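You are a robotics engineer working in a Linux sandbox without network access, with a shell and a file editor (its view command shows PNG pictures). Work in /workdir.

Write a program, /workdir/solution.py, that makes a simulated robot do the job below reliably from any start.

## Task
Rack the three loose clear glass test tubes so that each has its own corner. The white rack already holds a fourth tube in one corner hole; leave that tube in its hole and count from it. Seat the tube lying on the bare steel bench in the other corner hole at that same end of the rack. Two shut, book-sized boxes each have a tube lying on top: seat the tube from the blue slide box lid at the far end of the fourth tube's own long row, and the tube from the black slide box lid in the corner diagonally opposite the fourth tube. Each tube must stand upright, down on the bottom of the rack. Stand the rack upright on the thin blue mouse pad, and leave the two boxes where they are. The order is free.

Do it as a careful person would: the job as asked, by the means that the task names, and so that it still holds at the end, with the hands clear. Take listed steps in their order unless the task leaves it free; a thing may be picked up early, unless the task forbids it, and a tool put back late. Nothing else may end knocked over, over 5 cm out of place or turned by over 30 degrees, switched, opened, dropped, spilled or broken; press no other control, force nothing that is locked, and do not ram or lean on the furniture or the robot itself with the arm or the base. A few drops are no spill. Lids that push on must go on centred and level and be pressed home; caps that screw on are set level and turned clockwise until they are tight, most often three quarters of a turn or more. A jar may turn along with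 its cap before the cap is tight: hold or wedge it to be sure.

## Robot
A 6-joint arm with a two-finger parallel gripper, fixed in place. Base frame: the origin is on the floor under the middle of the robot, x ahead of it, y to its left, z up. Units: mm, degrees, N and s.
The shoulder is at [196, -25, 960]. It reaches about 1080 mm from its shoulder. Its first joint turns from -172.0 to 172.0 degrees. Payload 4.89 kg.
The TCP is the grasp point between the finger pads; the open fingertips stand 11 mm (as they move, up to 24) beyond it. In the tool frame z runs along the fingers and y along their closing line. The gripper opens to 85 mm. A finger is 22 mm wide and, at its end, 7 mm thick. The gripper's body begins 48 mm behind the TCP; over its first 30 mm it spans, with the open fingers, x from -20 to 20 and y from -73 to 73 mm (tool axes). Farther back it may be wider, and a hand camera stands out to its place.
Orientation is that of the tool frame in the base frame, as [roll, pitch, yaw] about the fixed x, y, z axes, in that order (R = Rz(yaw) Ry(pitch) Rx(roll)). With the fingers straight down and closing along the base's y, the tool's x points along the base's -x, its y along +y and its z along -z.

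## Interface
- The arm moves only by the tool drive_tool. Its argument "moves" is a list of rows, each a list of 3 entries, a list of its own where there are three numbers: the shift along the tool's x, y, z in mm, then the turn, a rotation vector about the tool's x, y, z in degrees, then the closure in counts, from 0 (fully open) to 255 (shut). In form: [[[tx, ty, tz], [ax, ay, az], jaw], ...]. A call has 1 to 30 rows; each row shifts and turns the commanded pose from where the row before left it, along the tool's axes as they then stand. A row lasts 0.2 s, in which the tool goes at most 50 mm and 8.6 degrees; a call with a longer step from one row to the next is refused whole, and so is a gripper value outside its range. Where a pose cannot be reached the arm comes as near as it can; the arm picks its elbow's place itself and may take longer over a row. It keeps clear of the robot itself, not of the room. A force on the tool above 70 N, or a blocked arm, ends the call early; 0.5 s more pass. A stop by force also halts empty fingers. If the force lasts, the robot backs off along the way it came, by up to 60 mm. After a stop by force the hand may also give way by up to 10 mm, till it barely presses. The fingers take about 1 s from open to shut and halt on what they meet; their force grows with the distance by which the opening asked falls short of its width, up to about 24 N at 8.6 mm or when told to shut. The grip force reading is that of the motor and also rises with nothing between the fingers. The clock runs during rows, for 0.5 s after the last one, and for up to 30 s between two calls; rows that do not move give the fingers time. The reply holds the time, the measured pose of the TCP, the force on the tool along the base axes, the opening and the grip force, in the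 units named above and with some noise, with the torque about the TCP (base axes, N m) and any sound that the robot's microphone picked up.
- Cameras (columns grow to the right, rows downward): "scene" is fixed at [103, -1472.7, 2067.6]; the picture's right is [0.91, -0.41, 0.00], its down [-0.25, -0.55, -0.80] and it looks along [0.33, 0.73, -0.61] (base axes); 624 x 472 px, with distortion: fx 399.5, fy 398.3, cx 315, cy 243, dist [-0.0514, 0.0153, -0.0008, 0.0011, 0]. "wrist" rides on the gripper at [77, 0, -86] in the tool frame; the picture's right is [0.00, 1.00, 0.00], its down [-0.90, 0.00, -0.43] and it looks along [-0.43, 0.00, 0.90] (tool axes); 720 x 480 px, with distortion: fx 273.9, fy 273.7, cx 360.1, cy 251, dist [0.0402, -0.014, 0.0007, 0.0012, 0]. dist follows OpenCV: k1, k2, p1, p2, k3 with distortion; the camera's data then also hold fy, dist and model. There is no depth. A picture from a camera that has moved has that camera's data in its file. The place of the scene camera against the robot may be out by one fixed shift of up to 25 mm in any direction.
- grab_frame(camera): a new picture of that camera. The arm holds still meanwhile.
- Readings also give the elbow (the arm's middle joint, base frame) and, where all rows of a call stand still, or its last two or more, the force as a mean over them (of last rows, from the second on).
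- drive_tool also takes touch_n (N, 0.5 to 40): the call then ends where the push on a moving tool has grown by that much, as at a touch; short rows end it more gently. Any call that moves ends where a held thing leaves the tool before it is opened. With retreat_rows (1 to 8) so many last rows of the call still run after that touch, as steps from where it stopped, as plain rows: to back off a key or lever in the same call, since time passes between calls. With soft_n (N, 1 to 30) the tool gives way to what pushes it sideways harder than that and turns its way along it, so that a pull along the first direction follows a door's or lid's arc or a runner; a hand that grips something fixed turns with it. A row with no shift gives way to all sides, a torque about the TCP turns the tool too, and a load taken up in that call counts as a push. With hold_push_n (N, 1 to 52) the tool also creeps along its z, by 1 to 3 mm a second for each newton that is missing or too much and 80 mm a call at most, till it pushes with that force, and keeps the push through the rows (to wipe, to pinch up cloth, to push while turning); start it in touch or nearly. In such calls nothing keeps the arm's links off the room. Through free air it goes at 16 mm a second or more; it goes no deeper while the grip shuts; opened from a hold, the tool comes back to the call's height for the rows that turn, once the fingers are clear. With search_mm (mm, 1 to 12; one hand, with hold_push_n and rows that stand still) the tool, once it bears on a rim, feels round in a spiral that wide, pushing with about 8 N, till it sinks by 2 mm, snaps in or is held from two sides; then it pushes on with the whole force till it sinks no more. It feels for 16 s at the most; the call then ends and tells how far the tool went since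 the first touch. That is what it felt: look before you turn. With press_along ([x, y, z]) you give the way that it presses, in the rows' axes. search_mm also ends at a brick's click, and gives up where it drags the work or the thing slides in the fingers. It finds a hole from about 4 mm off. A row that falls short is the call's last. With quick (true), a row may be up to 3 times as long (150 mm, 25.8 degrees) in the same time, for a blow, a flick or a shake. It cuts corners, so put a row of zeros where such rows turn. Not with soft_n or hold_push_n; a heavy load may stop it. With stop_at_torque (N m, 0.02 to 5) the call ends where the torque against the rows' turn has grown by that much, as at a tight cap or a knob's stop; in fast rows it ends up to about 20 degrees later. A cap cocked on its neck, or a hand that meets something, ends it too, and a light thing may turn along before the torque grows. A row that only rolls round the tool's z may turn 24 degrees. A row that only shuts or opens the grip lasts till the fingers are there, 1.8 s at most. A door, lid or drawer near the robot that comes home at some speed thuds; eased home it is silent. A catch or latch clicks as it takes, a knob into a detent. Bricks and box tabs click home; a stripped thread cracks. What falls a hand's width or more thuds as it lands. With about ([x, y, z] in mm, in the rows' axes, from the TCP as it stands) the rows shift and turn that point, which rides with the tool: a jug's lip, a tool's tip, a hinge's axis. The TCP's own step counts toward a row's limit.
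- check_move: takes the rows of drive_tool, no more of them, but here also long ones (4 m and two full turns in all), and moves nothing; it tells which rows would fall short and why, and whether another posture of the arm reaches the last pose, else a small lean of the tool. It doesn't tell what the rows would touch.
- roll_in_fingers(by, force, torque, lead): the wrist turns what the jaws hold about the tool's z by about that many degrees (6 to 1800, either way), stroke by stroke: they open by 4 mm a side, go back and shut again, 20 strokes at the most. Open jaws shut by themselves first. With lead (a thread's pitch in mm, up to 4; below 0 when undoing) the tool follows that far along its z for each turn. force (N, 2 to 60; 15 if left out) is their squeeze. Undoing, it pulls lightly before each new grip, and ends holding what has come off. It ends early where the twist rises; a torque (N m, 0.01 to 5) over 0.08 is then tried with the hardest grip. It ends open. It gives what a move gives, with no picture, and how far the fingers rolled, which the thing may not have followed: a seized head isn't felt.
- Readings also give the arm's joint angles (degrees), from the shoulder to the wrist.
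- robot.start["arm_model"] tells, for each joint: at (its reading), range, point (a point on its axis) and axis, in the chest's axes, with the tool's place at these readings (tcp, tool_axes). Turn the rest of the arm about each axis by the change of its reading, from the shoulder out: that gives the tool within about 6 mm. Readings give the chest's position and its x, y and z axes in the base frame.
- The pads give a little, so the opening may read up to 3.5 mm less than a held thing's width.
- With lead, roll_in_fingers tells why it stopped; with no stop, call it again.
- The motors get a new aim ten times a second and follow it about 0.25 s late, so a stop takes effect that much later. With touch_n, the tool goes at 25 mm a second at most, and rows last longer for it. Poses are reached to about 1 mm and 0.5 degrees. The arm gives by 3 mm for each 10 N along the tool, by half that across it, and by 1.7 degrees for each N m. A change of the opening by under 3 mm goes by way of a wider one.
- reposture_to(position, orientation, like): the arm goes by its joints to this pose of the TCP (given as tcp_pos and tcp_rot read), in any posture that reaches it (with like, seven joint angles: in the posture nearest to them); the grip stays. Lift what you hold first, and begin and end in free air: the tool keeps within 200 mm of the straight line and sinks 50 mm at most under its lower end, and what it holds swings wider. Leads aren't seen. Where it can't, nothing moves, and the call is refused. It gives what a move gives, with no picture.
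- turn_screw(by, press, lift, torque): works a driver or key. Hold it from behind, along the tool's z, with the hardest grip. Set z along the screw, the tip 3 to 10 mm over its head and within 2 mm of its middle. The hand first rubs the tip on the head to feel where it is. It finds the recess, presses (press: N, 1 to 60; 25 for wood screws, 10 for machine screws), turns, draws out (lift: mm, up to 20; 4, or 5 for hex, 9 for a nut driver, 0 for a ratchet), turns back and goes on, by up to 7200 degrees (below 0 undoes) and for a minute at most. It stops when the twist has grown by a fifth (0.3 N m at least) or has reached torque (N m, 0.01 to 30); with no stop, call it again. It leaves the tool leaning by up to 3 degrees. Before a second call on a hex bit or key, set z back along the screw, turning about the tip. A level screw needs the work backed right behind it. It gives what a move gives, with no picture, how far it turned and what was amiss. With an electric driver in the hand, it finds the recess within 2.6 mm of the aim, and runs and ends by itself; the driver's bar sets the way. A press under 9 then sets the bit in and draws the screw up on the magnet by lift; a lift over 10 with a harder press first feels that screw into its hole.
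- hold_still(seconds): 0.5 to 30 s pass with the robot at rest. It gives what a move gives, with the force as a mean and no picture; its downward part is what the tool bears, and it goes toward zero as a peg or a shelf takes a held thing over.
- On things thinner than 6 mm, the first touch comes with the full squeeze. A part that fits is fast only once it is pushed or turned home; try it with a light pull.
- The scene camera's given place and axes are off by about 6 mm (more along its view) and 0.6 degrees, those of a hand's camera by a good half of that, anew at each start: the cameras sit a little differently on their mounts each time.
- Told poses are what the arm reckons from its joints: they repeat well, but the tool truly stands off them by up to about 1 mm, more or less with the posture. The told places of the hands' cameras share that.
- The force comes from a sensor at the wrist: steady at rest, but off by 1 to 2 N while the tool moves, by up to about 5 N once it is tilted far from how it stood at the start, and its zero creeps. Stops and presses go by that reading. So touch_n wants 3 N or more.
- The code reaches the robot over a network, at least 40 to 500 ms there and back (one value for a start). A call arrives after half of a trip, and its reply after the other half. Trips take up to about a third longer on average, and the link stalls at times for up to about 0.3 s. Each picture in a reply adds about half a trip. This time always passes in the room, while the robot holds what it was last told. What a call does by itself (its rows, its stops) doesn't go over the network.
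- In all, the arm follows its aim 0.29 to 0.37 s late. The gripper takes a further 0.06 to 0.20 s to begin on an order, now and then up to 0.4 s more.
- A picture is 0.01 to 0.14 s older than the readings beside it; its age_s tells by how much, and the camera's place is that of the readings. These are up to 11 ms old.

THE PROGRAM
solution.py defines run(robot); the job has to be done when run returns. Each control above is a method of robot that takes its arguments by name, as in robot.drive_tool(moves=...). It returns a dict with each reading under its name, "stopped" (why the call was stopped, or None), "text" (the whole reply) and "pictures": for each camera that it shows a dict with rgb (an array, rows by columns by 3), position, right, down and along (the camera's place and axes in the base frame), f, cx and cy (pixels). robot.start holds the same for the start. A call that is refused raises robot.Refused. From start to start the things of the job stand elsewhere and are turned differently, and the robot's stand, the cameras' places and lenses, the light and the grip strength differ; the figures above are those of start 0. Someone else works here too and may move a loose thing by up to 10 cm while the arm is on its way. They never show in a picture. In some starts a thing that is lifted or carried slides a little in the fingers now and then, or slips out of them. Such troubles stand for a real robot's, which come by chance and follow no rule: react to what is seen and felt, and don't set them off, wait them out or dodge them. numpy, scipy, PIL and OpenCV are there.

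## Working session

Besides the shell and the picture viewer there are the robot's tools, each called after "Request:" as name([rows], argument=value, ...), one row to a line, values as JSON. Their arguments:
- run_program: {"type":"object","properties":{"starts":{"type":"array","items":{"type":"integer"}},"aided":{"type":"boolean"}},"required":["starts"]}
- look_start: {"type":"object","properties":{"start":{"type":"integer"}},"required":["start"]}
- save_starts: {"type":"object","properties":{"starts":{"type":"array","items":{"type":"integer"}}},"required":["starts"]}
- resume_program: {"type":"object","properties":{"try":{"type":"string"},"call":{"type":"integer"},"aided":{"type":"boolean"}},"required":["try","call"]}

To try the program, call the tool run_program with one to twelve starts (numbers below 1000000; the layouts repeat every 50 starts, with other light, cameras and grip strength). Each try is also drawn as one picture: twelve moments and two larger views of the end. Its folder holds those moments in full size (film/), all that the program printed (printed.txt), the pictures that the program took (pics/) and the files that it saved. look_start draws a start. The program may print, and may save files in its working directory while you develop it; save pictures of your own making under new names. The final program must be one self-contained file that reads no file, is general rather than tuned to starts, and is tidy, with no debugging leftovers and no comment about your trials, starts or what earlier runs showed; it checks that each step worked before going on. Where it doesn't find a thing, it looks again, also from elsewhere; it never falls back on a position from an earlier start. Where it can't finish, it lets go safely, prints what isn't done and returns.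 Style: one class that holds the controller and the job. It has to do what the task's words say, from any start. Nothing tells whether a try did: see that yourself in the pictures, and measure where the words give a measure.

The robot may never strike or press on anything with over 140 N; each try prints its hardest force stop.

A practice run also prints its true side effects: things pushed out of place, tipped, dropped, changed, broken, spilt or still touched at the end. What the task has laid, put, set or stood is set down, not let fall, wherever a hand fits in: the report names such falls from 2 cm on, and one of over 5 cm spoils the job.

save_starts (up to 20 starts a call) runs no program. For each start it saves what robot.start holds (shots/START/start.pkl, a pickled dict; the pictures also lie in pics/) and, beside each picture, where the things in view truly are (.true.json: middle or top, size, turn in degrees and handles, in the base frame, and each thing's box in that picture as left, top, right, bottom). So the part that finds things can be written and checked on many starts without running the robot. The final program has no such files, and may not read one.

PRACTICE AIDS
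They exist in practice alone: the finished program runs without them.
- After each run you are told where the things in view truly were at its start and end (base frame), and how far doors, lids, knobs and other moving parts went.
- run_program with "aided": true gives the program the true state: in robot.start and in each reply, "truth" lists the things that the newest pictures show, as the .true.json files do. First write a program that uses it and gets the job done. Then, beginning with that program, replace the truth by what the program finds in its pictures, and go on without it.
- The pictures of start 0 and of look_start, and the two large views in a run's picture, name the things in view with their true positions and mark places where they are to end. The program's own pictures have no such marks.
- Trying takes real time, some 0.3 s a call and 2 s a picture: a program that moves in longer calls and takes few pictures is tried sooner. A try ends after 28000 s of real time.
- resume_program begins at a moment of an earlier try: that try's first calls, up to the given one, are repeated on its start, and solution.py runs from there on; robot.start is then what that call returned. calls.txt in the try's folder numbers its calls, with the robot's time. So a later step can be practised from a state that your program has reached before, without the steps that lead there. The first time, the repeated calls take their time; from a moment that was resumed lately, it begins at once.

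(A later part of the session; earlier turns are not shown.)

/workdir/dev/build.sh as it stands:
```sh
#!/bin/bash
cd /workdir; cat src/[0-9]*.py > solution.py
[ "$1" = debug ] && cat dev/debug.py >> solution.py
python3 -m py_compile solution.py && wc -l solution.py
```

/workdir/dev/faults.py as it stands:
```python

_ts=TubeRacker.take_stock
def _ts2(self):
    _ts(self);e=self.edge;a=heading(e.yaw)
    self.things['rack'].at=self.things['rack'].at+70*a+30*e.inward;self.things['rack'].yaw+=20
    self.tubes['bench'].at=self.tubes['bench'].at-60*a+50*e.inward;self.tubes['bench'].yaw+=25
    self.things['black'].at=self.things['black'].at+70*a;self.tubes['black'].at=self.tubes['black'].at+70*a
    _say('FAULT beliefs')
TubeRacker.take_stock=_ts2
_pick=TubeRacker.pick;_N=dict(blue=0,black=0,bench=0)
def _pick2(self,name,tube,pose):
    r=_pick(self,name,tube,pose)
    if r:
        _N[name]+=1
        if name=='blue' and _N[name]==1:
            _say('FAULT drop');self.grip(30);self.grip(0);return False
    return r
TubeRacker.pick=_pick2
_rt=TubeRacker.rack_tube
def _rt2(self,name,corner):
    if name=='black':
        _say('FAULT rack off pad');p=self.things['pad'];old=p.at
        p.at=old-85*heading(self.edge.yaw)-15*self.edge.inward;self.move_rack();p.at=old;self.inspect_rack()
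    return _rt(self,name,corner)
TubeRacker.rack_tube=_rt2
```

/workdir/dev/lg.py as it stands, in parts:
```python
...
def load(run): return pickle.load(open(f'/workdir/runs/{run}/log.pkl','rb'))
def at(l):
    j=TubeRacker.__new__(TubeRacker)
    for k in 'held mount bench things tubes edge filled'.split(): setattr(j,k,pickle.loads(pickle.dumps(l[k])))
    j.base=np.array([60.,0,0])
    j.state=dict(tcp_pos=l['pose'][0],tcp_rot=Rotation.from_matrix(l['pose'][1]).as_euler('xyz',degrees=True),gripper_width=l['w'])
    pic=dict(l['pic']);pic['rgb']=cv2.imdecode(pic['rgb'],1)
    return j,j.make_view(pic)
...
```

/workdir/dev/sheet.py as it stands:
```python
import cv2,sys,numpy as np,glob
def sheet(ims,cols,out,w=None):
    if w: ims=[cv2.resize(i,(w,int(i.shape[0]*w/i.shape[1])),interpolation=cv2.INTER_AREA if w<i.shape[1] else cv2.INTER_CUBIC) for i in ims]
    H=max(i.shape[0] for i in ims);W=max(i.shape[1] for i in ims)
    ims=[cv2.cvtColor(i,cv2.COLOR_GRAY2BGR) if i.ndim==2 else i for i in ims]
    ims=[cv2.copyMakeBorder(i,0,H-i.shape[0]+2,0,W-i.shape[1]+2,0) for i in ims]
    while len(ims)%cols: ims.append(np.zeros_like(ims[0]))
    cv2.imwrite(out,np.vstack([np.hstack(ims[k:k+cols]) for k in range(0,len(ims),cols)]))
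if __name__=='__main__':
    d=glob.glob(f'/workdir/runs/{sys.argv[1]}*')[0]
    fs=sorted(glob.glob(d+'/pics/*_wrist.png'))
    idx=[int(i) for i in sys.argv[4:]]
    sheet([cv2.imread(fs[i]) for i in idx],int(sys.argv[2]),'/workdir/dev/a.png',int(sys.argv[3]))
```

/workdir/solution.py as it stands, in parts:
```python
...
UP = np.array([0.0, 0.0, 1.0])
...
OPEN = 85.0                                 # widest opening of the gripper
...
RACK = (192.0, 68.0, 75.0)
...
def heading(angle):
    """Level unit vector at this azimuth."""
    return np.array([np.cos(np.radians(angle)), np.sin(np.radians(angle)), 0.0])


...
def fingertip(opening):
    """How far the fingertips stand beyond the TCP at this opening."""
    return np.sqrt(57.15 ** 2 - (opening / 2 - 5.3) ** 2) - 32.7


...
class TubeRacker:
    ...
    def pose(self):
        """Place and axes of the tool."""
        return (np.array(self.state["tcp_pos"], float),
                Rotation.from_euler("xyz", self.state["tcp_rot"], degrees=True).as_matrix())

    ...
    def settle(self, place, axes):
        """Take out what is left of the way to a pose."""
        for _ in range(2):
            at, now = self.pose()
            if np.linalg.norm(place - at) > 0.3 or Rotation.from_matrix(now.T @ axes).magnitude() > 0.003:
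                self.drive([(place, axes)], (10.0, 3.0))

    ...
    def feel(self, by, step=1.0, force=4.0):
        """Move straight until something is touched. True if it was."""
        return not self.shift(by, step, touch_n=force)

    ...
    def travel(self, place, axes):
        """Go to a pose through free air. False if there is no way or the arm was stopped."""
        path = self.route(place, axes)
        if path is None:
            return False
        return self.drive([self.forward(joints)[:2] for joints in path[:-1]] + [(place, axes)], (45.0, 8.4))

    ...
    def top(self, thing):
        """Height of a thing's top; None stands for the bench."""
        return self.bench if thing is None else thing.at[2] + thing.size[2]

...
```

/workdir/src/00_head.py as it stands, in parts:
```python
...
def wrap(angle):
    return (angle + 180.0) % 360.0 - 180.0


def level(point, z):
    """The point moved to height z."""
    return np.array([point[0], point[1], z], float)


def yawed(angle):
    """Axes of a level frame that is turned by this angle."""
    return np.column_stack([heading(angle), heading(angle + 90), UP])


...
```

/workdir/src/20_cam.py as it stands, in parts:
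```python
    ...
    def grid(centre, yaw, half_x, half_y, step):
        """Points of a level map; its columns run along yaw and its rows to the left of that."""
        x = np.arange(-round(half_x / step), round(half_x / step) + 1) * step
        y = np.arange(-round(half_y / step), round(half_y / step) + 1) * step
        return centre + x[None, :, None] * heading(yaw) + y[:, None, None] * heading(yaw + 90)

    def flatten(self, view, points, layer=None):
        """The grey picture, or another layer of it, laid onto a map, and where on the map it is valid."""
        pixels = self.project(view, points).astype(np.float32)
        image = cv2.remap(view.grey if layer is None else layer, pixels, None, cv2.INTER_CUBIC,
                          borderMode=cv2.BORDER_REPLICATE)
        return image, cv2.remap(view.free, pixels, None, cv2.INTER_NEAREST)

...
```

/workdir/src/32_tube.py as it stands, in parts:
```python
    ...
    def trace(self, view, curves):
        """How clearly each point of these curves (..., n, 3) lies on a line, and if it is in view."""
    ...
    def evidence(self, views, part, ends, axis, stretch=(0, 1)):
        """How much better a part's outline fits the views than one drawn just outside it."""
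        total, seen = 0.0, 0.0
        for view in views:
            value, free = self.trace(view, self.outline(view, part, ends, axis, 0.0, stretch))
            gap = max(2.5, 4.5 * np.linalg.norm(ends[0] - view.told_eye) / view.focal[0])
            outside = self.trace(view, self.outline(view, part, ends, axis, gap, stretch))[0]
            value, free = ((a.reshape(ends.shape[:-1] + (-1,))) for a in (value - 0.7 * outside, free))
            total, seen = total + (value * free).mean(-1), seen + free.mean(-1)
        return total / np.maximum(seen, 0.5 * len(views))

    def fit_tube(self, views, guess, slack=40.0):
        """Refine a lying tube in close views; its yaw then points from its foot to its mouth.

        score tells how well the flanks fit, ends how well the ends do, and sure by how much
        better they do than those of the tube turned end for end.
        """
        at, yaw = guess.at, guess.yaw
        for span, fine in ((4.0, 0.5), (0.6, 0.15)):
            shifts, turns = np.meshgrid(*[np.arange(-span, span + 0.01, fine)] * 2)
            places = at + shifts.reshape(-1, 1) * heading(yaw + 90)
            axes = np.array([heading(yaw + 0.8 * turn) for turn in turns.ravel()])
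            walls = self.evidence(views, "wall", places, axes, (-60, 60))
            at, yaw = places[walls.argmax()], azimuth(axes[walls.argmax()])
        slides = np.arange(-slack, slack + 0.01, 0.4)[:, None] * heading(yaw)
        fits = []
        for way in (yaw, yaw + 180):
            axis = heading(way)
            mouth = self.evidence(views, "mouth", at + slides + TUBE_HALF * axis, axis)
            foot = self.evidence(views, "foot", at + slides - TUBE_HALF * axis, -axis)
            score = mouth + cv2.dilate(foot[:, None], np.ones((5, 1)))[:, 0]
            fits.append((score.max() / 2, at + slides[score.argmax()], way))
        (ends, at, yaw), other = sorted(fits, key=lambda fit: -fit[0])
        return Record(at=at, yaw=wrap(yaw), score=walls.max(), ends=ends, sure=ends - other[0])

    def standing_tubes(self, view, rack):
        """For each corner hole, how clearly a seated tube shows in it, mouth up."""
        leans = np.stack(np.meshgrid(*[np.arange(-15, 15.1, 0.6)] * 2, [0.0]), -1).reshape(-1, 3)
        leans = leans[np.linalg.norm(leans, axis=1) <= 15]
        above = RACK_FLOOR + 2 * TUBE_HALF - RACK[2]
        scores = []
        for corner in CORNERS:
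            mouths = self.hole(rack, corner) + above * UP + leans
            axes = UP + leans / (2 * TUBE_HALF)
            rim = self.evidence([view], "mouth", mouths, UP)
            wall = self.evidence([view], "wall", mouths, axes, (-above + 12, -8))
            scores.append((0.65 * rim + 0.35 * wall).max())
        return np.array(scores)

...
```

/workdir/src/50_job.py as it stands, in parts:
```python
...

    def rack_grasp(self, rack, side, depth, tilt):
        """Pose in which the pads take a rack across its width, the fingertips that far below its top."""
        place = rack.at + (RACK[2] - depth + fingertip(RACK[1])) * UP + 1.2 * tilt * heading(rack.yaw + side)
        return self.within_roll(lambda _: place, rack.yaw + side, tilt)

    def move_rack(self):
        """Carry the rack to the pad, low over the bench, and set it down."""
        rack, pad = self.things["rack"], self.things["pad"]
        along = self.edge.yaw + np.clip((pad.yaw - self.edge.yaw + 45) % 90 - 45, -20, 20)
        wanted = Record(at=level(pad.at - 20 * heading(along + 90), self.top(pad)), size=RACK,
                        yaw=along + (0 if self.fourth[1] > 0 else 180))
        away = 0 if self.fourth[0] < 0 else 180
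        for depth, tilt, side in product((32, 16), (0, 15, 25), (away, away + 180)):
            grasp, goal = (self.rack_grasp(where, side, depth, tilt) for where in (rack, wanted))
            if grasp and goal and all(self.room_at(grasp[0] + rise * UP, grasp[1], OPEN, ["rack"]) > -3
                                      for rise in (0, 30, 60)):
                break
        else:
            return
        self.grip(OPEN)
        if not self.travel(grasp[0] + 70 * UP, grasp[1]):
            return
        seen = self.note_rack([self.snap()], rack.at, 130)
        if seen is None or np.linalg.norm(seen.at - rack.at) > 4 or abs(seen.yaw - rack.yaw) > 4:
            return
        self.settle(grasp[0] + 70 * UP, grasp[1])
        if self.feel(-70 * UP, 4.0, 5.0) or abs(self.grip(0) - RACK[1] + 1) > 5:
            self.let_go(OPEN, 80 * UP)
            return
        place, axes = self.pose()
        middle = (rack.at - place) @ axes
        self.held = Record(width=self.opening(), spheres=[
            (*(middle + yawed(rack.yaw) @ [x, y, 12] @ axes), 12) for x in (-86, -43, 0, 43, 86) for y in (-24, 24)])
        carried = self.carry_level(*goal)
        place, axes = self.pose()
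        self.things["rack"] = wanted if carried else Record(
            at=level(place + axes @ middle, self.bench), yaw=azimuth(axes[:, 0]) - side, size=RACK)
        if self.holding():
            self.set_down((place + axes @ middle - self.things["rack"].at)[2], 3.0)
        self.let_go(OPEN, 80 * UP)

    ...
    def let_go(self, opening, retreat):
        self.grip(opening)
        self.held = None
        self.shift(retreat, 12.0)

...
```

View /tmp/a.png

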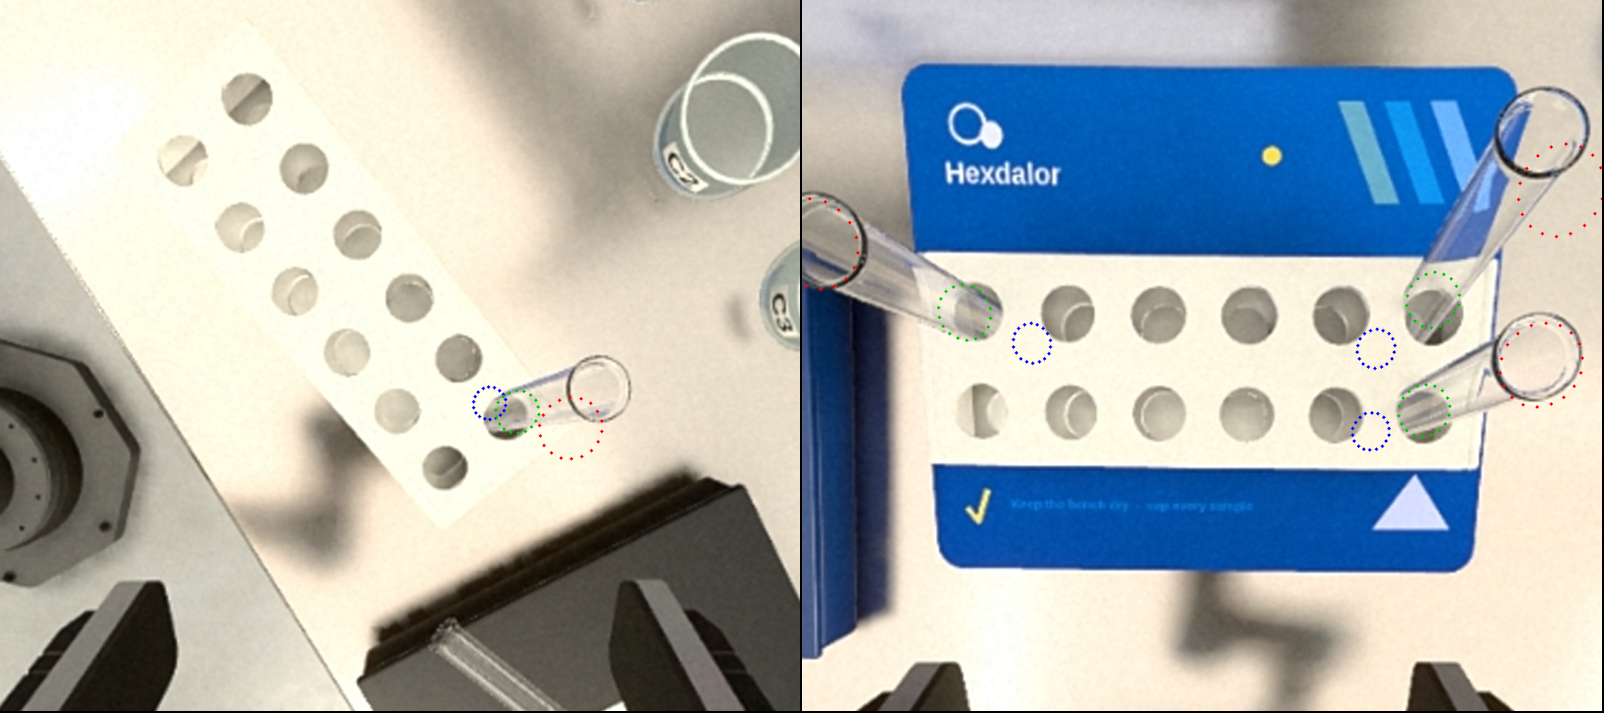

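```bash
cd /workdir; python3 - <<'E'
def sub(f,a,b):
    s=open(f).read();assert s.count(a)==1,(f,a,s.count(a));open(f,'w').write(s.replace(a,b))
J='src/50_job.py'
sub(J,'''    def rack_grasp(self, rack, side, depth, tilt):
        """Pose in which the pads take a rack across its width, the fingertips that far below its top."""
        place = rack.at + (RACK[2] - depth + fingertip(RACK[1])) * UP + 1.2 * tilt * heading(rack.yaw + side)
''','''    def rack_grasp(self, rack, side, depth, tilt, ahead):
        """Pose in which the pads take a rack across its width, depth below its top and ahead of its middle."""
        place = rack.at + (RACK[2] - depth + fingertip(RACK[1])) * UP + ahead * heading(rack.yaw + side)
''')
sub(J,'''        for depth, tilt, side in product((32, 16), (0, 15, 25), (away, away + 180)):
            grasp, goal = (self.rack_grasp(where, side, depth, tilt) for where in (rack, wanted))
''','''        holds = ((32, 0, 0), (32, 15, 8), (16, 0, 0), (16, 15, 8), (20, 15, 26), (32, 25, 42))
        for hold, side in product(holds, (away, away + 180)):
            grasp, goal = (self.rack_grasp(where, side, *hold) for where in (rack, wanted))
''')
sub(J,'for rise in (0, 30, 60)):','for rise in (0, 30, 60, 90)):')
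sub(J,'if not self.travel(grasp[0] + 70 * UP, grasp[1]):','if not self.travel(grasp[0] + 125 * UP, grasp[1]):')
sub(J,'''        self.settle(grasp[0] + 70 * UP, grasp[1])
        if self.feel(-70 * UP, 4.0, 5.0) or''','''        self.settle(grasp[0] + 125 * UP, grasp[1])
        if self.feel(-125 * UP, 4.5, 5.0) or''')
s=open(J).read()
s=s.replace('''            self.let_go(OPEN, 80 * UP)
            return
        place, axes = self.pose()
        middle''','''            self.let_go(OPEN, 110 * UP)
            return
        place, axes = self.pose()
        middle''').replace('''self.things["rack"].at)[2], 3.0)
        self.let_go(OPEN, 80 * UP)''','''self.things["rack"].at)[2], 3.0)
        self.let_go(OPEN, 110 * UP)''')
open(J,'w').write(s)
E
sed -n 20,75p src/50_job.py; dev/build.sh debug; cat dev/faults.py >> solution.py
```

```text
        """Whether the fourth tube is in the rack's far row, out of the hand's way."""
        return self.fourth[1] * heading(self.things["rack"].yaw + 90) @ self.edge.inward > 0.85

    def rack_grasp(self, rack, side, depth, tilt, ahead):
        """Pose in which the pads take a rack across its width, depth below its top and ahead of its middle."""
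        place = rack.at + (RACK[2] - depth + fingertip(RACK[1])) * UP + ahead * heading(rack.yaw + side)
        return self.within_roll(lambda _: place, rack.yaw + side, tilt)

    def move_rack(self):
        """Carry the rack to the pad, low over the bench, and set it down."""
        rack, pad = self.things["rack"], self.things["pad"]
        along = self.edge.yaw + np.clip((pad.yaw - self.edge.yaw + 45) % 90 - 45, -20, 20)
        wanted = Record(at=level(pad.at - 20 * heading(along + 90), self.top(pad)), size=RACK,
                        yaw=along + (0 if self.fourth[1] > 0 else 180))
        away = 0 if self.fourth[0] < 0 else 180
        holds = ((32, 0, 0), (32, 15, 8), (16, 0, 0), (16, 15, 8), (20, 15, 26), (32, 25, 42))
        for hold, side in product(holds, (away, away + 180)):
            grasp, goal = (self.rack_grasp(where, side, *hold) for where in (rack, wanted))
            if grasp and goal and all(self.room_at(grasp[0] + rise * UP, grasp[1], OPEN, ["rack"]) > -3
                                      for rise in (0, 30, 60, 90)):
                break
        else:
            return
        self.grip(OPEN)
        if not self.travel(grasp[0] + 125 * UP, grasp[1]):
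            return
        seen = self.note_rack([self.snap()], rack.at, 130)
        if seen is None or np.linalg.norm(seen.at - rack.at) > 4 or abs(seen.yaw - rack.yaw) > 4:
            return
        self.settle(grasp[0] + 125 * UP, grasp[1])
        if self.feel(-125 * UP, 4.5, 5.0) or abs(self.grip(0) - RACK[1] + 1) > 5:
            self.let_go(OPEN, 110 * UP)
            return
        place, axes = self.pose()
        middle = (rack.at - place) @ axes
        self.held = Record(width=self.opening(), spheres=[
            (*(middle + yawed(rack.yaw) @ [x, y, 12] @ axes), 12) for x in (-86, -43, 0, 43, 86) for y in (-24, 24)])
        carried = self.carry_level(*goal)
        place, axes = self.pose()
        self.things["rack"] = wanted if carried else Record(
            at=level(place + axes @ middle, self.bench), yaw=azimuth(axes[:, 0]) - side, size=RACK)
        if self.holding():
            self.set_down((place + axes @ middle - self.things["rack"].at)[2], 3.0)
        self.let_go(OPEN, 110 * UP)

    def carry_level(self, goal, axes):
        """Carry the rack straight to just over a pose, no higher than the things on the way need."""
        place, start = self.pose()
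        first, last = self.joints(), self.inverse(goal, axes)
        turn = last[0] - first[0] - last[5] + first[5]
        turn += wrap(azimuth(axes[:, 0]) - azimuth(start[:, 0]) - turn)
        blocks = [block for name, block in self.obstacles(False).items() if name not in ["rack", *CORNERS]]
        for lift in (45, 65, 90):
            path = [(level(place + share * (goal - place), place[2] + lift),
                     yawed(np.clip(1.4 * share - 0.2, 0, 1) * turn) @ start) for share in np.linspace(0, 1, 22)]
            solved = [self.inverse(*pose, spare_roll=2) for pose in path]
1396 solution.py
```

Request:
run_program(starts=[13,19,22,27], aided=true)

```text
start 13: the program ran to its end; ended at 813 s after 334 calls; force stops 0; side effects: none; picture: runs/015_start13/film.png
truly, at the start (base frame, mm): test tube middle [639.0, -377.0, 858.0], turned -151.0 degrees; rack top [379.0, -708.0, 854.0], turned 56.0 degrees; tube stand middle [1433.0, 130.0, 1210.0], turned -160.0 degrees; test tube middle [883.0, -222.0, 893.0], turned 174.0 degrees; test tube middle [264.0, -803.0, 893.0], turned 66.0 degrees; rack top [463.0, -583.0, 854.0], turned 56.0 degrees; test tube rack middle [434.0, -655.0, 887.0], turned 56.0 degrees; mouse pad middle [734.0, -512.0, 851.0], turned -130.0 degrees; test tube middle [408.0, -732.0, 929.0], turned -56.0 degrees
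truly, at the end (base frame, mm): test tube middle [703.0, -485.0, 933.0], turned -110.0 degrees; rack top [713.0, -470.0, 860.0], turned 49.0 degrees; tube stand middle [1433.0, 130.0, 1210.0], turned -160.0 degrees; test tube middle [823.0, -392.0, 963.0], turned -133.0 degrees; rack top [834.0, -380.0, 890.0], turned 49.0 degrees; test tube middle [264.0, -803.0, 893.0], turned 66.0 degrees; rack top [810.0, -359.0, 890.0], turned 49.0 degrees; test tube rack middle [769.0, -430.0, 908.0], turned 49.0 degrees; mouse pad middle [734.0, -512.0, 851.0], turned -130.0 degrees; test tube middle [729.0, -508.0, 933.0], turned -118.0 degrees; slide box lid middle [870.0, -276.0, 881.0], turned -135.0 degrees; slide box middle [870.0, -276.0, 864.0], turned -135.0 degrees
truly, parts that move: monitor power button slides from 0 (shut) to 1 (open) mm: -0 at the start, -0 to -0 on the way, -0 at the end; monitor brighter button slides from 0 (shut) to 1 (open) mm: -0 at the start, -0 to -0 on the way, -0 at the end; monitor menu button slides from 0 (shut) to 1 (open) mm: -0 at the start, -0 to -0 on the way, -0 at the end; monitor auto adjust button slides from 0 (shut) to 1 (open) mm: -0 at the start, -0 to -0 on the way, -0 at the end; monitor dimmer button slides from 0 (shut) to 1 (open) mm: -0 at the start, -0 to -0 on the way, -0 at the end; monitor screen turns from -5 (shut) to 21 (open) degrees: 9 at the start, 9 to 9 on the way, 9 at the end
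Stopped: the rack could not be turned to the front
Not done: the rack is not on the pad; the black tube is not in its corner

start 19: the program ran to its end; ended at 1474 s after 631 calls; force stops 0; side effects: none; picture: runs/015_start19/film.png
truly, at the start (base frame, mm): test tube middle [567.0, -305.0, 858.0], turned 42.0 degrees; rack top [465.0, -643.0, 854.0], turned 171.0 degrees; tube stand middle [1561.0, 140.0, 1210.0], turned -135.0 degrees; test tube middle [818.0, -252.0, 893.0], turned 119.0 degrees; rack top [320.0, -588.0, 854.0], turned 171.0 degrees; test tube middle [240.0, -764.0, 892.0], turned 63.0 degrees; rack top [316.0, -620.0, 854.0], turned 171.0 degrees; test tube rack middle [393.0, -616.0, 887.0], turned 171.0 degrees; mouse pad middle [740.0, -431.0, 851.0], turned 141.0 degrees; test tube middle [474.0, -607.0, 929.0], turned 59.0 degrees; slide box lid middle [269.0, -764.0, 881.0], turned -45.0 degrees; slide box middle [269.0, -764.0, 864.0], turned -45.0 degrees
truly, at the end (base frame, mm): test tube middle [567.0, -305.0, 858.0], turned 42.0 degrees; rack top [724.0, -330.0, 866.0], turned 16.0 degrees; tube stand middle [1561.0, 140.0, 1210.0], turned -135.0 degrees; test tube middle [860.0, -333.0, 966.0], turned -159.0 degrees; rack top [875.0, -319.0, 895.0], turned 16.0 degrees; test tube middle [393.0, -629.0, 858.0], turned 170.0 degrees; rack top [866.0, -289.0, 898.0], turned 16.0 degrees; test tube rack middle [794.0, -330.0, 913.0], turned 16.0 degrees; mouse pad middle [740.0, -431.0, 851.0], turned 141.0 degrees; slide box lid middle [269.0, -764.0, 881.0], turned -45.0 degrees; slide box middle [269.0, -764.0, 864.0], turned -45.0 degrees; sample cup middle [552.0, -721.0, 868.0], turned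 -121.0 degrees
truly, parts that move: monitor screen turns from -5 (shut) to 21 (open) degrees: 9 at the start, 9 to 9 on the way, 9 at the end; monitor brighter button slides from 0 (shut) to 1 (open) mm: -0 at the start, -0 to -0 on the way, -0 at the end; monitor dimmer button slides from 0 (shut) to 1 (open) mm: -0 at the start, -0 to -0 on the way, -0 at the end; monitor auto adjust button slides from 0 (shut) to 1 (open) mm: -0 at the start, -0 to -0 on the way, -0 at the end; monitor power button slides from 0 (shut) to 1 (open) mm: -0 at the start, -0 to -0 on the way, -0 at the end; monitor menu button slides from 0 (shut) to 1 (open) mm: -0 at the start, -0 to -0 on the way, -0 at the end; dial turns from 0 (shut) to 355 (open) degrees: 0 at the start, 0 to 0 on the way, 0 at the end
Stopped: the rack could not be turned to the front
Not done: the rack is not on the pad; the bench tube is not in its corner; the black tube is not in its corner

start 22: the program ran to its end; ended at 822 s after 354 calls; force stops 0; side effects: none; picture: runs/015_start22/film.png
truly, at the start (base frame, mm): test tube middle [513.0, -392.0, 858.0], turned 66.0 degrees; rack top [476.0, -657.0, 854.0], turned -133.0 degrees; tube stand middle [1525.0, 104.0, 1210.0], turned -135.0 degrees; test tube middle [789.0, -264.0, 893.0], turned 143.0 degrees; rack top [349.0, -745.0, 854.0], turned -133.0 degrees; test tube middle [188.0, -780.0, 893.0], turned -84.0 degrees; rack top [372.0, -767.0, 854.0], turned -133.0 degrees; test tube rack middle [412.0, -701.0, 887.0], turned -133.0 degrees; mouse pad middle [709.0, -539.0, 851.0], turned 130.0 degrees
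truly, at the end (base frame, mm): test tube middle [624.0, -555.0, 931.0], turned 170.0 degrees; rack top [630.0, -558.0, 857.0], turned 39.0 degrees; tube stand middle [1525.0, 104.0, 1210.0], turned -135.0 degrees; test tube middle [763.0, -486.0, 932.0], turned -178.0 degrees; rack top [767.0, -487.0, 857.0], turned 39.0 degrees; test tube middle [745.0, -456.0, 932.0], turned 94.0 degrees; rack top [747.0, -462.0, 857.0], turned 39.0 degrees; test tube rack middle [699.0, -522.0, 890.0], turned 39.0 degrees; mouse pad middle [709.0, -539.0, 851.0], turned 130.0 degrees; test tube middle [651.0, -589.0, 932.0], turned -73.0 degrees; sample cup middle [587.0, -700.0, 868.0], turned -138.0 degrees
truly, parts that move: monitor screen turns from -5 (shut) to 21 (open) degrees: 9 at the start, 9 to 9 on the way, 9 at the end; monitor brighter button slides from 0 (shut) to 1 (open) mm: -0 at the start, -0 to -0 on the way, -0 at the end; monitor dimmer button slides from 0 (shut) to 1 (open) mm: -0 at the start, -0 to -0 on the way, -0 at the end; monitor power button slides from 0 (shut) to 1 (open) mm: -0 at the start, -0 to -0 on the way, -0 at the end; monitor menu button slides from 0 (shut) to 1 (open) mm: -0 at the start, -0 to -0 on the way, -0 at the end; monitor auto adjust button slides from 0 (shut) to 1 (open) mm: -0 at the start, -0 to -0 on the way, -0 at the end; lift clamp knob turns from 0 (shut) to 90 (open) degrees: 0 at the start, 0 to 0 on the way, 0 at the end; dial turns from 0 (shut) to 355 (open) degrees: 0 at the start, 0 to 0 on the way, 0 at the end
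Done: the rack is on the pad, a tube in each corner.

start 27: the program ran to its end; ended at 573 s after 315 calls; force stops 0; side effects: none; picture: runs/015_start27/film.png
truly, at the start (base frame, mm): test tube middle [605.0, -348.0, 858.0], turned 61.0 degrees; rack top [455.0, -723.0, 854.0], turned 102.0 degrees; tube stand middle [1551.0, 29.0, 1210.0], turned -152.0 degrees; test tube middle [901.0, -247.0, 893.0], turned -172.0 degrees; rack top [456.0, -569.0, 854.0], turned 102.0 degrees; test tube middle [260.0, -807.0, 893.0], turned 58.0 degrees; rack top [424.0, -576.0, 854.0], turned 102.0 degrees; test tube rack middle [456.0, -646.0, 887.0], turned 102.0 degrees; mouse pad middle [734.0, -512.0, 851.0], turned -130.0 degrees; test tube middle [492.0, -719.0, 929.0], turned -10.0 degrees
truly, at the end (base frame, mm): test tube middle [701.0, -479.0, 932.0], turned -143.0 degrees; rack top [716.0, -468.0, 861.0], turned 50.0 degrees; tube stand middle [1551.0, 29.0, 1210.0], turned -152.0 degrees; test tube middle [825.0, -390.0, 964.0], turned -124.0 degrees; rack top [836.0, -376.0, 891.0], turned 50.0 degrees; test tube middle [260.0, -807.0, 893.0], turned 58.0 degrees; rack top [812.0, -355.0, 891.0], turned 50.0 degrees; test tube rack middle [771.0, -427.0, 909.0], turned 50.0 degrees; mouse pad middle [734.0, -512.0, 851.0], turned -130.0 degrees; test tube middle [730.0, -504.0, 933.0], turned -119.0 degrees; slide box lid middle [870.0, -276.0, 881.0], turned -135.0 degrees; slide box middle [870.0, -276.0, 864.0], turned -135.0 degrees
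truly, parts that move: monitor power button slides from 0 (shut) to 1 (open) mm: -0 at the start, -0 to -0 on the way, -0 at the end; monitor menu button slides from 0 (shut) to 1 (open) mm: -0 at the start, -0 to -0 on the way, -0 at the end; monitor screen turns from -5 (shut) to 21 (open) degrees: 9 at the start, 9 to 9 on the way, 9 at the end; monitor auto adjust button slides from 0 (shut) to 1 (open) mm: -0 at the start, -0 to -0 on the way, -0 at the end; monitor dimmer button slides from 0 (shut) to 1 (open) mm: -0 at the start, -0 to -0 on the way, -0 at the end; monitor brighter button slides from 0 (shut) to 1 (open) mm: -0 at the start, -0 to -0 on the way, -0 at the end; lift clamp knob turns from 0 (shut) to 90 (open) degrees: 0 at the start, 0 to 0 on the way, 0 at the end; sample lift slides from 0 (shut) to 35 (open) mm: -0 at the start, -0 to -0 on the way, -0 at the end
Stopped: the rack could not be turned to the front
Not done: the rack is not on the pad; the black tube is not in its corner
```

```bash
cd /workdir; grep -A62 "FAULT rack off" runs/015_start27/trace.txt | grep -v standing_t | cut -c1-170; echo ======; grep -A48 "FAULT beliefs" runs/015_start19/trace.txt | grep -v standing_t| cut -c1-170
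```

```text
FAULT rack off pad
> move_rack() t=427.5
  grip(85.00) 85.10 p=[668.8, -521.4, 1040.1] F=[0.6, -1.4, -0.1] w=85.1
  note_rack((view45),[ 719.  -498.4  853.5],130) -> {at=[ 719.2 -497.7  853.5] yaw=410.79 score=0.92}
  feel([  -0.   -0. -125.],4.50,5.00) False p=[735.3, -479.3, 925.3] F=[0.5, -0.8, -0.5] w=85.1
  grip(0) 67.60 p=[735.3, -479.2, 925.7] F=[0.3, -0.6, 0.2] w=67.6
  carry_level([ 786.1 -409.5  925.2],R(az50 t15)) -> True
  STOP stopped in row 8: touch call229 w=67.6 
  feel([ -0.   -0.  -36.8],2.50) True p=[786.6, -408.9, 956.6] F=[-0.1, -0.3, 1.2] w=67.6
  STOP stopped in row 9: touch call230 w=67.6 
  feel([ -0.  -0. -31.],1.00,8.00) True p=[786.0, -409.6, 955.2] F=[-0.3, -1.2, 0.2] w=67.6
  grip(85.00) 84.90 p=[786.4, -408.5, 955.1] F=[-0.2, -1.1, 0.1] w=84.9
< move_rack None
> inspect_rack() t=460.2
  note_rack((view46),[ 769.2 -429.2  853.5],130) -> {at=[ 747.2 -455.5  853.5] yaw=409.51 score=0.69}
< inspect_rack {(-1, -1):0.62,(-1, 1):0.64,(1, -1):0.48,(1, 1):0.24}
> rack_tube(black,(1,1)) t=463.5
  > move_rack() t=463.5
    grip(85.00) 84.90 p=[720.5, -446.3, 1069.9] F=[0.6, -0.4, 0.1] w=84.9
    note_rack((view47),[ 747.2 -455.5  853.5],130) -> {at=[ 730.4 -475.4  853.5] yaw=590.46 score=0.42}
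  < move_rack None
  > inspect_rack() t=474.9
    note_rack((view48),[ 730.4 -475.4  853.5],130) -> {at=[ 748.6 -453.4  853.5] yaw=590.26 score=0.62}
  < inspect_rack {(-1, -1):0.53,(-1, 1):0.38,(1, -1):0.45,(1, 1):0.46}
  > move_rack() t=485.4
    grip(85.00) 84.90 p=[713.3, -386.0, 1040.5] F=[0.7, -0.4, 0.3] w=84.9
    note_rack((view51),[ 748.6 -453.4  853.5],130) -> {at=[ 730.7 -475.4  853.5] yaw=590.69 score=0.43}
  < move_rack None
  > inspect_rack() t=491.1
    note_rack((view52),[ 730.7 -475.4  853.5],130) -> {at=[ 748.4 -453.5  853.5] yaw=590.17 score=0.62}
  < inspect_rack {(-1, -1):0.52,(-1, 1):0.35,(1, -1):0.47,(1, 1):0.44}
  > move_rack() t=501.8
    grip(85.00) 84.90 p=[712.9, -387.4, 1040.5] F=[0.7, -1.0, 0.0] w=84.9
    note_rack((view55),[ 748.4 -453.5  853.5],130) -> {at=[ 730.3 -475.4  853.5] yaw=590.68 score=0.43}
  < move_rack None
  > inspect_rack() t=507.4
    note_rack((view56),[ 730.3 -475.4  853.5],130) -> {at=[ 748.5 -453.6  853.5] yaw=590.01 score=0.62}
  < inspect_rack {(-1, -1):0.52,(-1, 1):0.37,(1, -1):0.48,(1, 1):0.46}
  > move_rack() t=518.0
    grip(85.00) 84.90 p=[712.4, -387.1, 1040.5] F=[0.7, -2.0, 0.4] w=84.9
    note_rack((view59),[ 748.5 -453.6  853.5],130) -> {at=[ 730.6 -475.7  853.5] yaw=590.68 score=0.43}
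  < move_rack None
  > inspect_rack() t=523.6
    note_rack((view60),[ 730.6 -475.7  853.5],130) -> {at=[ 748.5 -453.2  853.5] yaw=590.28 score=0.62}
  < inspect_rack {(-1, -1):0.54,(-1, 1):0.40,(1, -1):0.46,(1, 1):0.42}
  > move_rack() t=534.4
    grip(85.00) 84.90 p=[713.4, -386.5, 1040.4] F=[-0.5, -1.8, -0.3] w=84.9
    note_rack((view63),[ 748.5 -453.2  853.5],130) -> {at=[ 730.3 -475.6  853.5] yaw=590.32 score=0.44}
  < move_rack None
  > inspect_rack() t=540.0
======
FAULT beliefs
> rack_tube(bench,(-1,1)) t=159.5
  > move_rack() t=159.5
    grip(85.00) 85.20 p=[443.2, -627.8, 1068.1] F=[1.1, 0.3, 0.7] w=85.2
    note_rack((view16),[ 364.8 -687.4  849.6],130) -> {at=[ 392.7 -617.   849.6] yaw=170.67 score=0.78}
  < move_rack None
  > inspect_rack() t=166.3
    note_rack((view17),[ 392.7 -617.   849.6],130) -> {at=[ 393.1 -616.9  849.6] yaw=171.02 score=0.96}
  < inspect_rack {(-1, -1):0.54,(-1, 1):0.20,(1, -1):0.23,(1, 1):0.24}
  > move_rack() t=170.8
    grip(85.00) 85.20 p=[443.9, -607.5, 1066.1] F=[0.6, -0.1, 0.6] w=85.2
    note_rack((view18),[ 393.1 -616.9  849.6],130) -> {at=[ 392.5 -616.9  849.6] yaw=170.96 score=0.93}
    feel([  -0.   -0. -125.],4.50,5.00) False p=[392.9, -616.8, 908.2] F=[0.3, 0.3, 0.6] w=85.2
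    grip(0) 67.20 p=[393.1, -616.7, 909.0] F=[0.1, 0.6, 0.1] w=67.2
    carry_level([ 724.6 -420.2  912.3],R(az50 t0)) -> True
    feel([ -0.   -0.  -32.1],2.50) False p=[724.9, -421.2, 919.5] F=[-0.3, 0.3, -0.4] w=67.2
    STOP stopped in row 16: touch call72 w=67.2 
    feel([ -0.   -0.  -10.5],0.70) True p=[724.8, -421.7, 912.0] F=[-0.2, 0.5, 1.0] w=67.2
    grip(85.00) 85.20 p=[724.8, -421.1, 911.9] F=[-0.1, 0.6, 0.4] w=85.2
  < move_rack None
  > inspect_rack() t=217.2
    note_rack((view19),[ 724.6 -420.2  852.6],130) -> {at=[ 725.3 -422.1  852.6] yaw=410.10 score=0.97}
  < inspect_rack {(-1, -1):0.58,(-1, 1):0.19,(1, -1):0.22,(1, 1):0.17}
  grip(85.00) 85.20 p=[692.0, -460.4, 1070.0] F=[-0.7, 1.4, 0.4] w=85.2
  > find_tube(bench) t=223.5
    > examine({at=[ 654.2 -291.8  857.6] yaw=65.00 score=0.31}) t=223.5
      fit_tube((view20,view21),{at=[ 654.2 -291.8  857.6] yaw=65.00 score=0.31},65) -> {at=[ 652.2 -298.2  857.6] yaw=-118.44 score=0.07 ends=0.22 sure=0.03}
    < examine None
    > examine({at=[ 564.5 -298.4  857.6] yaw=46.00 score=0.31}) t=237.9
      fit_tube((view23,view24),{at=[ 564.5 -298.4  857.6] yaw=46.00 score=0.31},65) -> {at=[ 549.6 -313.2  857.6] yaw=-135.08 score=0.38 ends=0.22 sure=0.00}
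      fit_tube((view23,view24,view25,view26),{at=[ 549.6 -313.2  857.6] yaw=-135.08 score=0.38 ends=0.22 sure=0.00},65) -> {at=[ 562.4 -300.8  857.6] yaw=44.80 score=0.38
    < examine None
    > examine({at=[ 612.3 -435.   860.6] yaw=76.00 score=0.21}) t=260.5
      fit_tube((view27,view28),{at=[ 612.3 -435.   860.6] yaw=76.00 score=0.21},65) -> {at=[ 602.2 -475.5  860.6] yaw=-103.52 score=0.29 ends=0.19 sure=0.00}
      fit_tube((view27,view28,view29,view30),{at=[ 602.2 -475.5  860.6] yaw=-103.52 score=0.29 ends=0.19 sure=0.00},65) -> {at=[ 608.9 -447.3  860.6] yaw=-103.64 score=0.
    < examine None
    > survey() t=283.9
    < survey (view31,view32,view33,view34,view35)
    note_rack((view31,view32,view33,view34,view35),[ 725.3 -422.1  852.6],150) -> {at=[ 724.6 -421.7  852.6] yaw=410.34 score=0.96}
    spot_on_bench((view31,view32,view33,view34,view35,view36,view37,view38,view39)) -> ({at=[ 576.3 -299.   857.6] yaw=40.00 score=0.28},{at=[ 742.9 -102.9  857.6] yaw=44
    > examine({at=[ 764.8 -147.4  891.6] yaw=116.00 score=0.23}) t=355.0
      fit_tube((view40,view41),{at=[ 764.8 -147.4  891.6] yaw=116.00 score=0.23},65) -> {at=[ 749.3 -120.5  891.6] yaw=-63.08 score=0.14 ends=0.24 sure=0.01}
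    < examine None
  < find_tube None
< rack_tube None
> rack_tube(blue,(1,-1)) t=391.8
  grip(85.00) 85.20 p=[807.4, -259.2, 962.6] F=[0.5, 1.2, 1.1] w=85.2
```

```bash
cd /workdir/dev; grep -E "fit_tube\(\(view2[3-6]|spot_on_bench" ../runs/015_start19/trace.txt | cut -c1-420; python3 - <<'E'
from lg import *
L=load('015_start19')
ims=[]
for i in (22,23,24,25,26):
    j,v=at(L[i])
    pts=j.grid(np.array([567,-305,857.6]),42,110,45,0.3)
    im=np.clip(j.flatten(v,pts,v.rgb)[0],0,255).astype(np.uint8)[...,::-1]
    ims.append(im)
ims.append(at(L[23])[1].rgb.astype(np.uint8)[...,::-1])
sheet(ims,2,'/tmp/a.png')
print(j.edge,(np.array([567,-305,857.6])-j.edge.at)@j.edge.inward)
E
```

```text
  spot_on_bench((view0,view1,view2,view3,view4,view5,view11,view12,view13,view14)) -> ({at=[ 576.4 -299.   857.6] yaw=40.00 score=0.31},{at=[ 400.9 -854.6  857.6] yaw=156.00 score=0.10},{at=[ 455.4 -389.3  857.6] yaw=44.00 score=0.06},{at=[ 251.8 -601.4  857.6] yaw=46.00 score=0.05},{at=[ 715.8 -130.2  857.6] yaw=46.00 score=0.03})
      fit_tube((view23,view24),{at=[ 564.5 -298.4  857.6] yaw=46.00 score=0.31},65) -> {at=[ 549.6 -313.2  857.6] yaw=-135.08 score=0.38 ends=0.22 sure=0.00}
      fit_tube((view23,view24,view25,view26),{at=[ 549.6 -313.2  857.6] yaw=-135.08 score=0.38 ends=0.22 sure=0.00},65) -> {at=[ 562.4 -300.8  857.6] yaw=44.80 score=0.38 ends=0.18 sure=0.02}
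    spot_on_bench((view31,view32,view33,view34,view35,view36,view37,view38,view39)) -> ({at=[ 576.3 -299.   857.6] yaw=40.00 score=0.28},{at=[ 742.9 -102.9  857.6] yaw=44.00 score=0.03},{at=[ 380.3 -852.4  857.6] yaw=98.00 score=0.03},{at=[ 467.4 -320.2  857.6] yaw=150.00 score=0.03},{at=[ 220.7 -850.   857.6] yaw=82.00 score=0.02})
namespace(at=array([ 504.7, -344.8,  849.6]), yaw=np.float64(225.06272003881986), inward=array([ 0.7, -0.7,  0. ]), score=np.float32(3.152089)) 16.00887630360592
```

View /tmp/a.png

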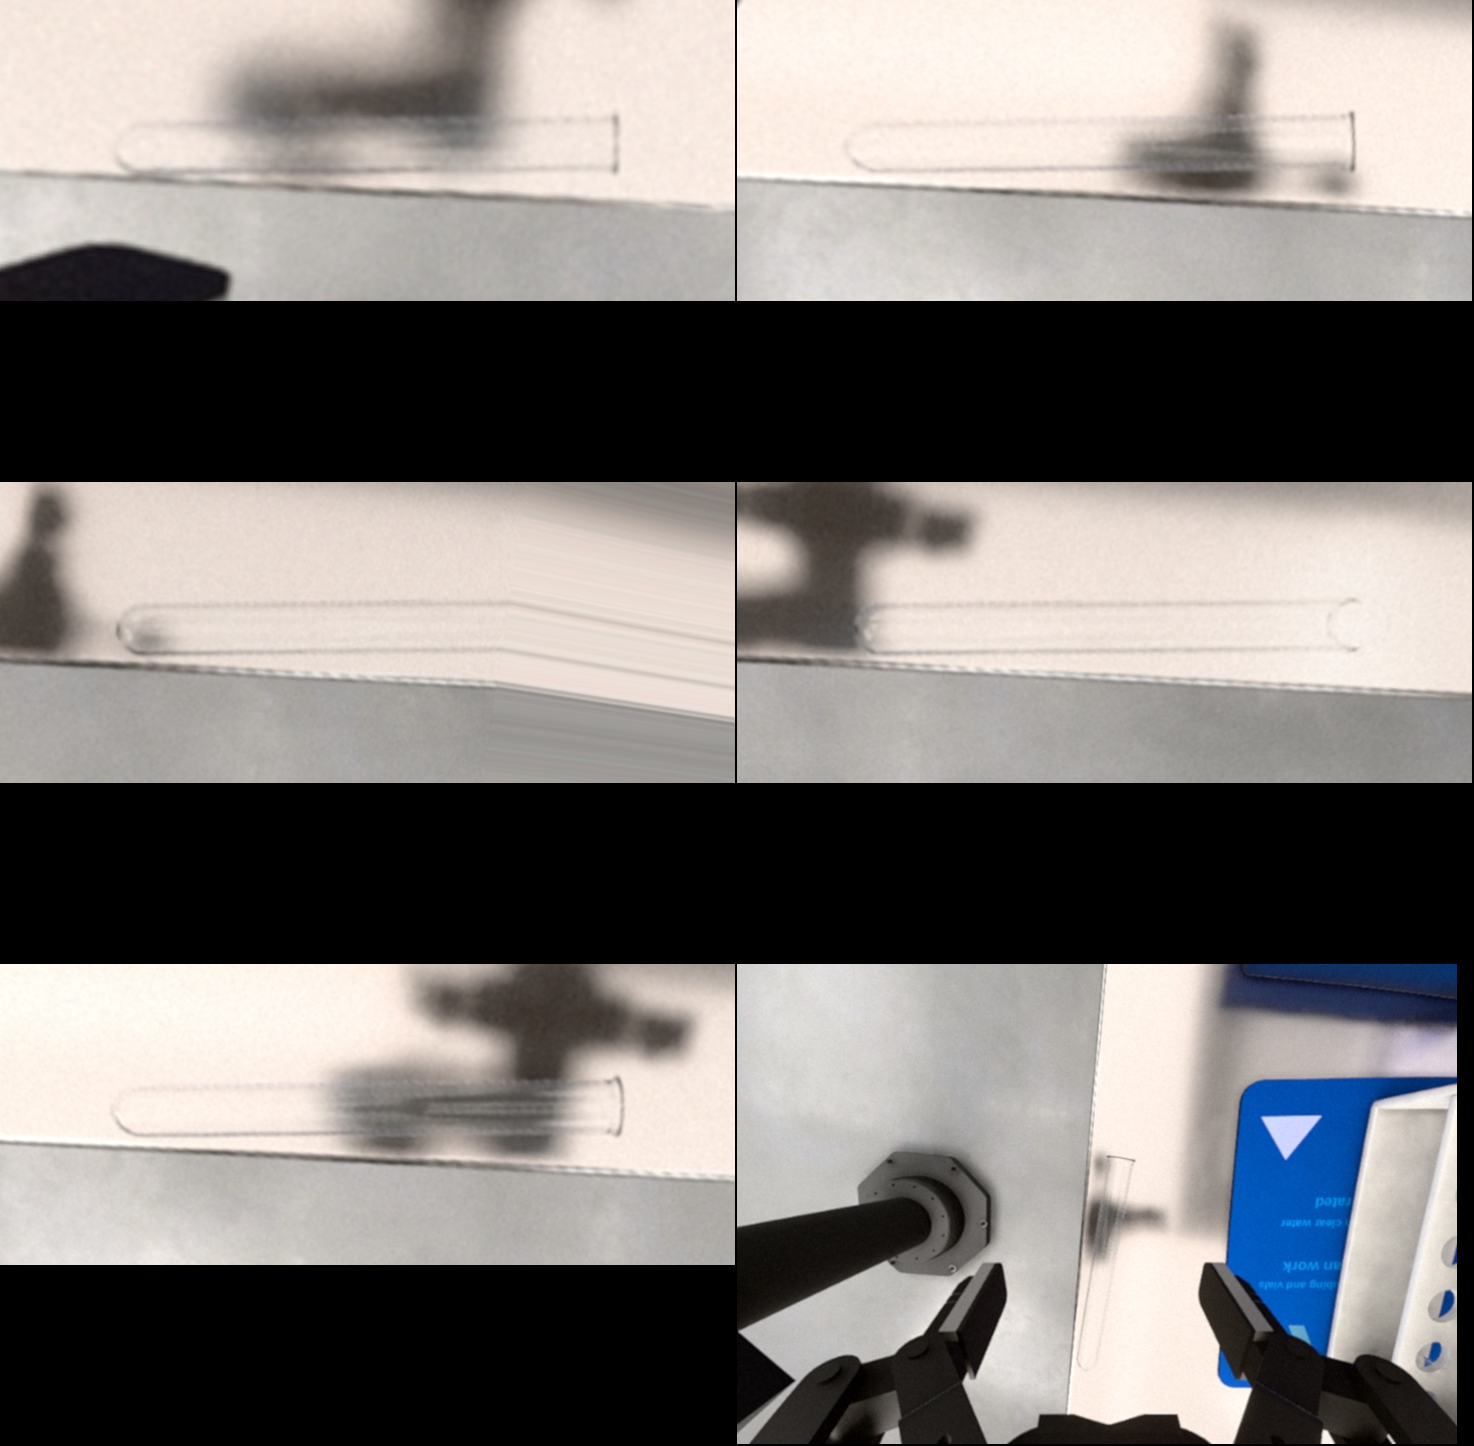

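```bash
cd /workdir; python3 - <<'E'
def sub(f,a,b):
    s=open(f).read();assert s.count(a)==1,(f,a,s.count(a));open(f,'w').write(s.replace(a,b))
T='src/32_tube.py'
sub(T,'''        """How much better a part's outline fits the views than one drawn just outside it."""''','''        """How much better each curve of a part's outline fits the views than one drawn just outside it."""''')
sub(T,'''            value, free = ((a.reshape(ends.shape[:-1] + (-1,))) for a in (value - 0.7 * outside, free))
            total, seen = total + (value * free).mean(-1), seen + free.mean(-1)
''','''            total, seen = total + ((value - 0.7 * outside) * free).mean(-1), seen + free.mean(-1)
''')
sub(T,'''        for span, fine in ((4.0, 0.5), (0.6, 0.15)):''','''        for span, fine in ((7.5, 0.5), (0.6, 0.15)):''')
sub(T,'''places, axes, (-60, 60))''','''places, axes, (-60, 60)).min(-1)''')
sub(T,'''(-above + 12, -8))''','''(-above + 12, -8)).mean(-1)''')
sub(T,'score tells how well the flanks fit,','score tells how well the fainter flank fits,')
E
cd dev; cat > t_fit.py <<'E'
from lg import *
import re,glob
from multiprocessing import Pool
def one(d):
    r=d.split('/')[-1];L=load(r);out=[];rng=np.random.default_rng(1)
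    for l in open(d+'/trace.txt'):
        m=re.search(r'fit_tube\(\(view(\d+)(?:,view(\d+))?\),\{at=\[(.*?)\] (?:score=\S+ )?yaw=(\S+?)[ }]',l)
        if not m: continue
        idx=[int(x) for x in m.groups()[:2] if x];g=np.array([float(x) for x in m[3].split()]);gy=float(m[4])
        js=[at(L[i]) for i in idx];j=js[0][0];views=[v for _,v in js]
        ts=[t for i in idx for t in L[i]['truth'] if t['name']=='test tube' and t['centre'][2]<900]
        t=min(ts,key=lambda t:np.linalg.norm(t['centre']-g)) if ts else None
        true=t is not None and abs((g-t['centre'])@heading(t['yaw']+90))<9 and np.linalg.norm(g-t['centre'])<65
        if true and len(idx)==2:
            g=level(t['centre'],g[2])+rng.uniform(-5,5)*heading(t['yaw']+90)+rng.uniform(-25,25)*heading(t['yaw']);gy=t['yaw']+rng.uniform(-4,4)
        f=j.fit_tube(views,Record(at=g,yaw=gy),65 if len(idx)==2 else 12)
        e=(f.at-t['centre'])@yawed(t['yaw']) if true else np.zeros(3)
        out.append((r,idx,true,e[0],e[1],wrap(f.yaw-t['yaw']) if true else 0,f.score,f.ends,f.sure))
    return out
if __name__=='__main__':
  with Pool(2) as p: R=sum(p.map(one,sorted(glob.glob('/workdir/runs/009_start*')+glob.glob('/workdir/runs/01[0235]_start*'))),[])
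  pickle.dump(R,open('/tmp/fit.pkl','wb'))
  np.set_printoptions(precision=2)
  for n in (2,1):
    A=np.array([x[3:] for x in R if x[2] and len(x[1])==n]);print(n,len(A));print(np.sort(A[:,3:],0)[:10].T);print('err95',np.percentile(np.abs(A[:,:2]),95,axis=0))
  for x in R:
    if not x[2] or abs(x[3])>4 or abs(x[4])>2.5 or (abs(x[5])>2.5 and len(x[1])==2): print(x[:3],np.array(x[3:]))
E
time python3 t_fit.py
```

```text
2 139
[[0.32 0.4  0.42 0.43 0.43 0.44 0.45 0.46 0.46 0.46]
 [0.31 0.33 0.35 0.35 0.35 0.36 0.36 0.37 0.38 0.38]
 [0.05 0.06 0.08 0.08 0.08 0.1  0.11 0.11 0.12 0.13]]
err95 [2.05 2.1 ]
1 138
[[0.43 0.45 0.48 0.48 0.48 0.48 0.49 0.5  0.5  0.52]
 [0.26 0.28 0.29 0.32 0.34 0.34 0.37 0.37 0.39 0.39]
 [0.   0.   0.02 0.03 0.03 0.03 0.05 0.07 0.07 0.08]]
err95 [2.47 1.48]
('009_start3', [23], np.True_) [   6.31    1.19 -179.64    0.43    0.26    0.  ]
('009_start5', [32], np.True_) [  5.18   1.47 177.64   0.48   0.29   0.  ]
('009_start8', [22, 23], np.True_) [ 0.43  2.55 -0.73  0.56  0.49  0.29]
('013_start18', [33, 34], np.False_) [0.   0.   0.   0.26 0.26 0.04]
('015_start13', [22, 23], np.False_) [0.   0.   0.   0.1  0.13 0.02]
('015_start19', [20, 21], np.False_) [0.   0.   0.   0.07 0.21 0.04]
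('015_start19', [23, 24], np.True_) [ 0.18 -2.59 -0.37  0.49  0.45  0.21]
('015_start19', [27, 28], np.False_) [0.   0.   0.   0.28 0.19 0.02]
('015_start19', [40, 41], np.False_) [0.   0.   0.   0.14 0.23 0.01]
('015_start19', [78, 79], np.False_) [0.   0.   0.   0.08 0.13 0.  ]
('015_start22', [20, 21], np.False_) [0.   0.   0.   0.09 0.16 0.  ]
('015_start22', [50, 51], np.False_) [0.   0.   0.   0.1  0.19 0.01]
('015_start27', [19, 20], np.False_) [0.   0.   0.   0.06 0.15 0.02]
real	0m25.038s
user	0m40.498s
sys	0m2.560s
```

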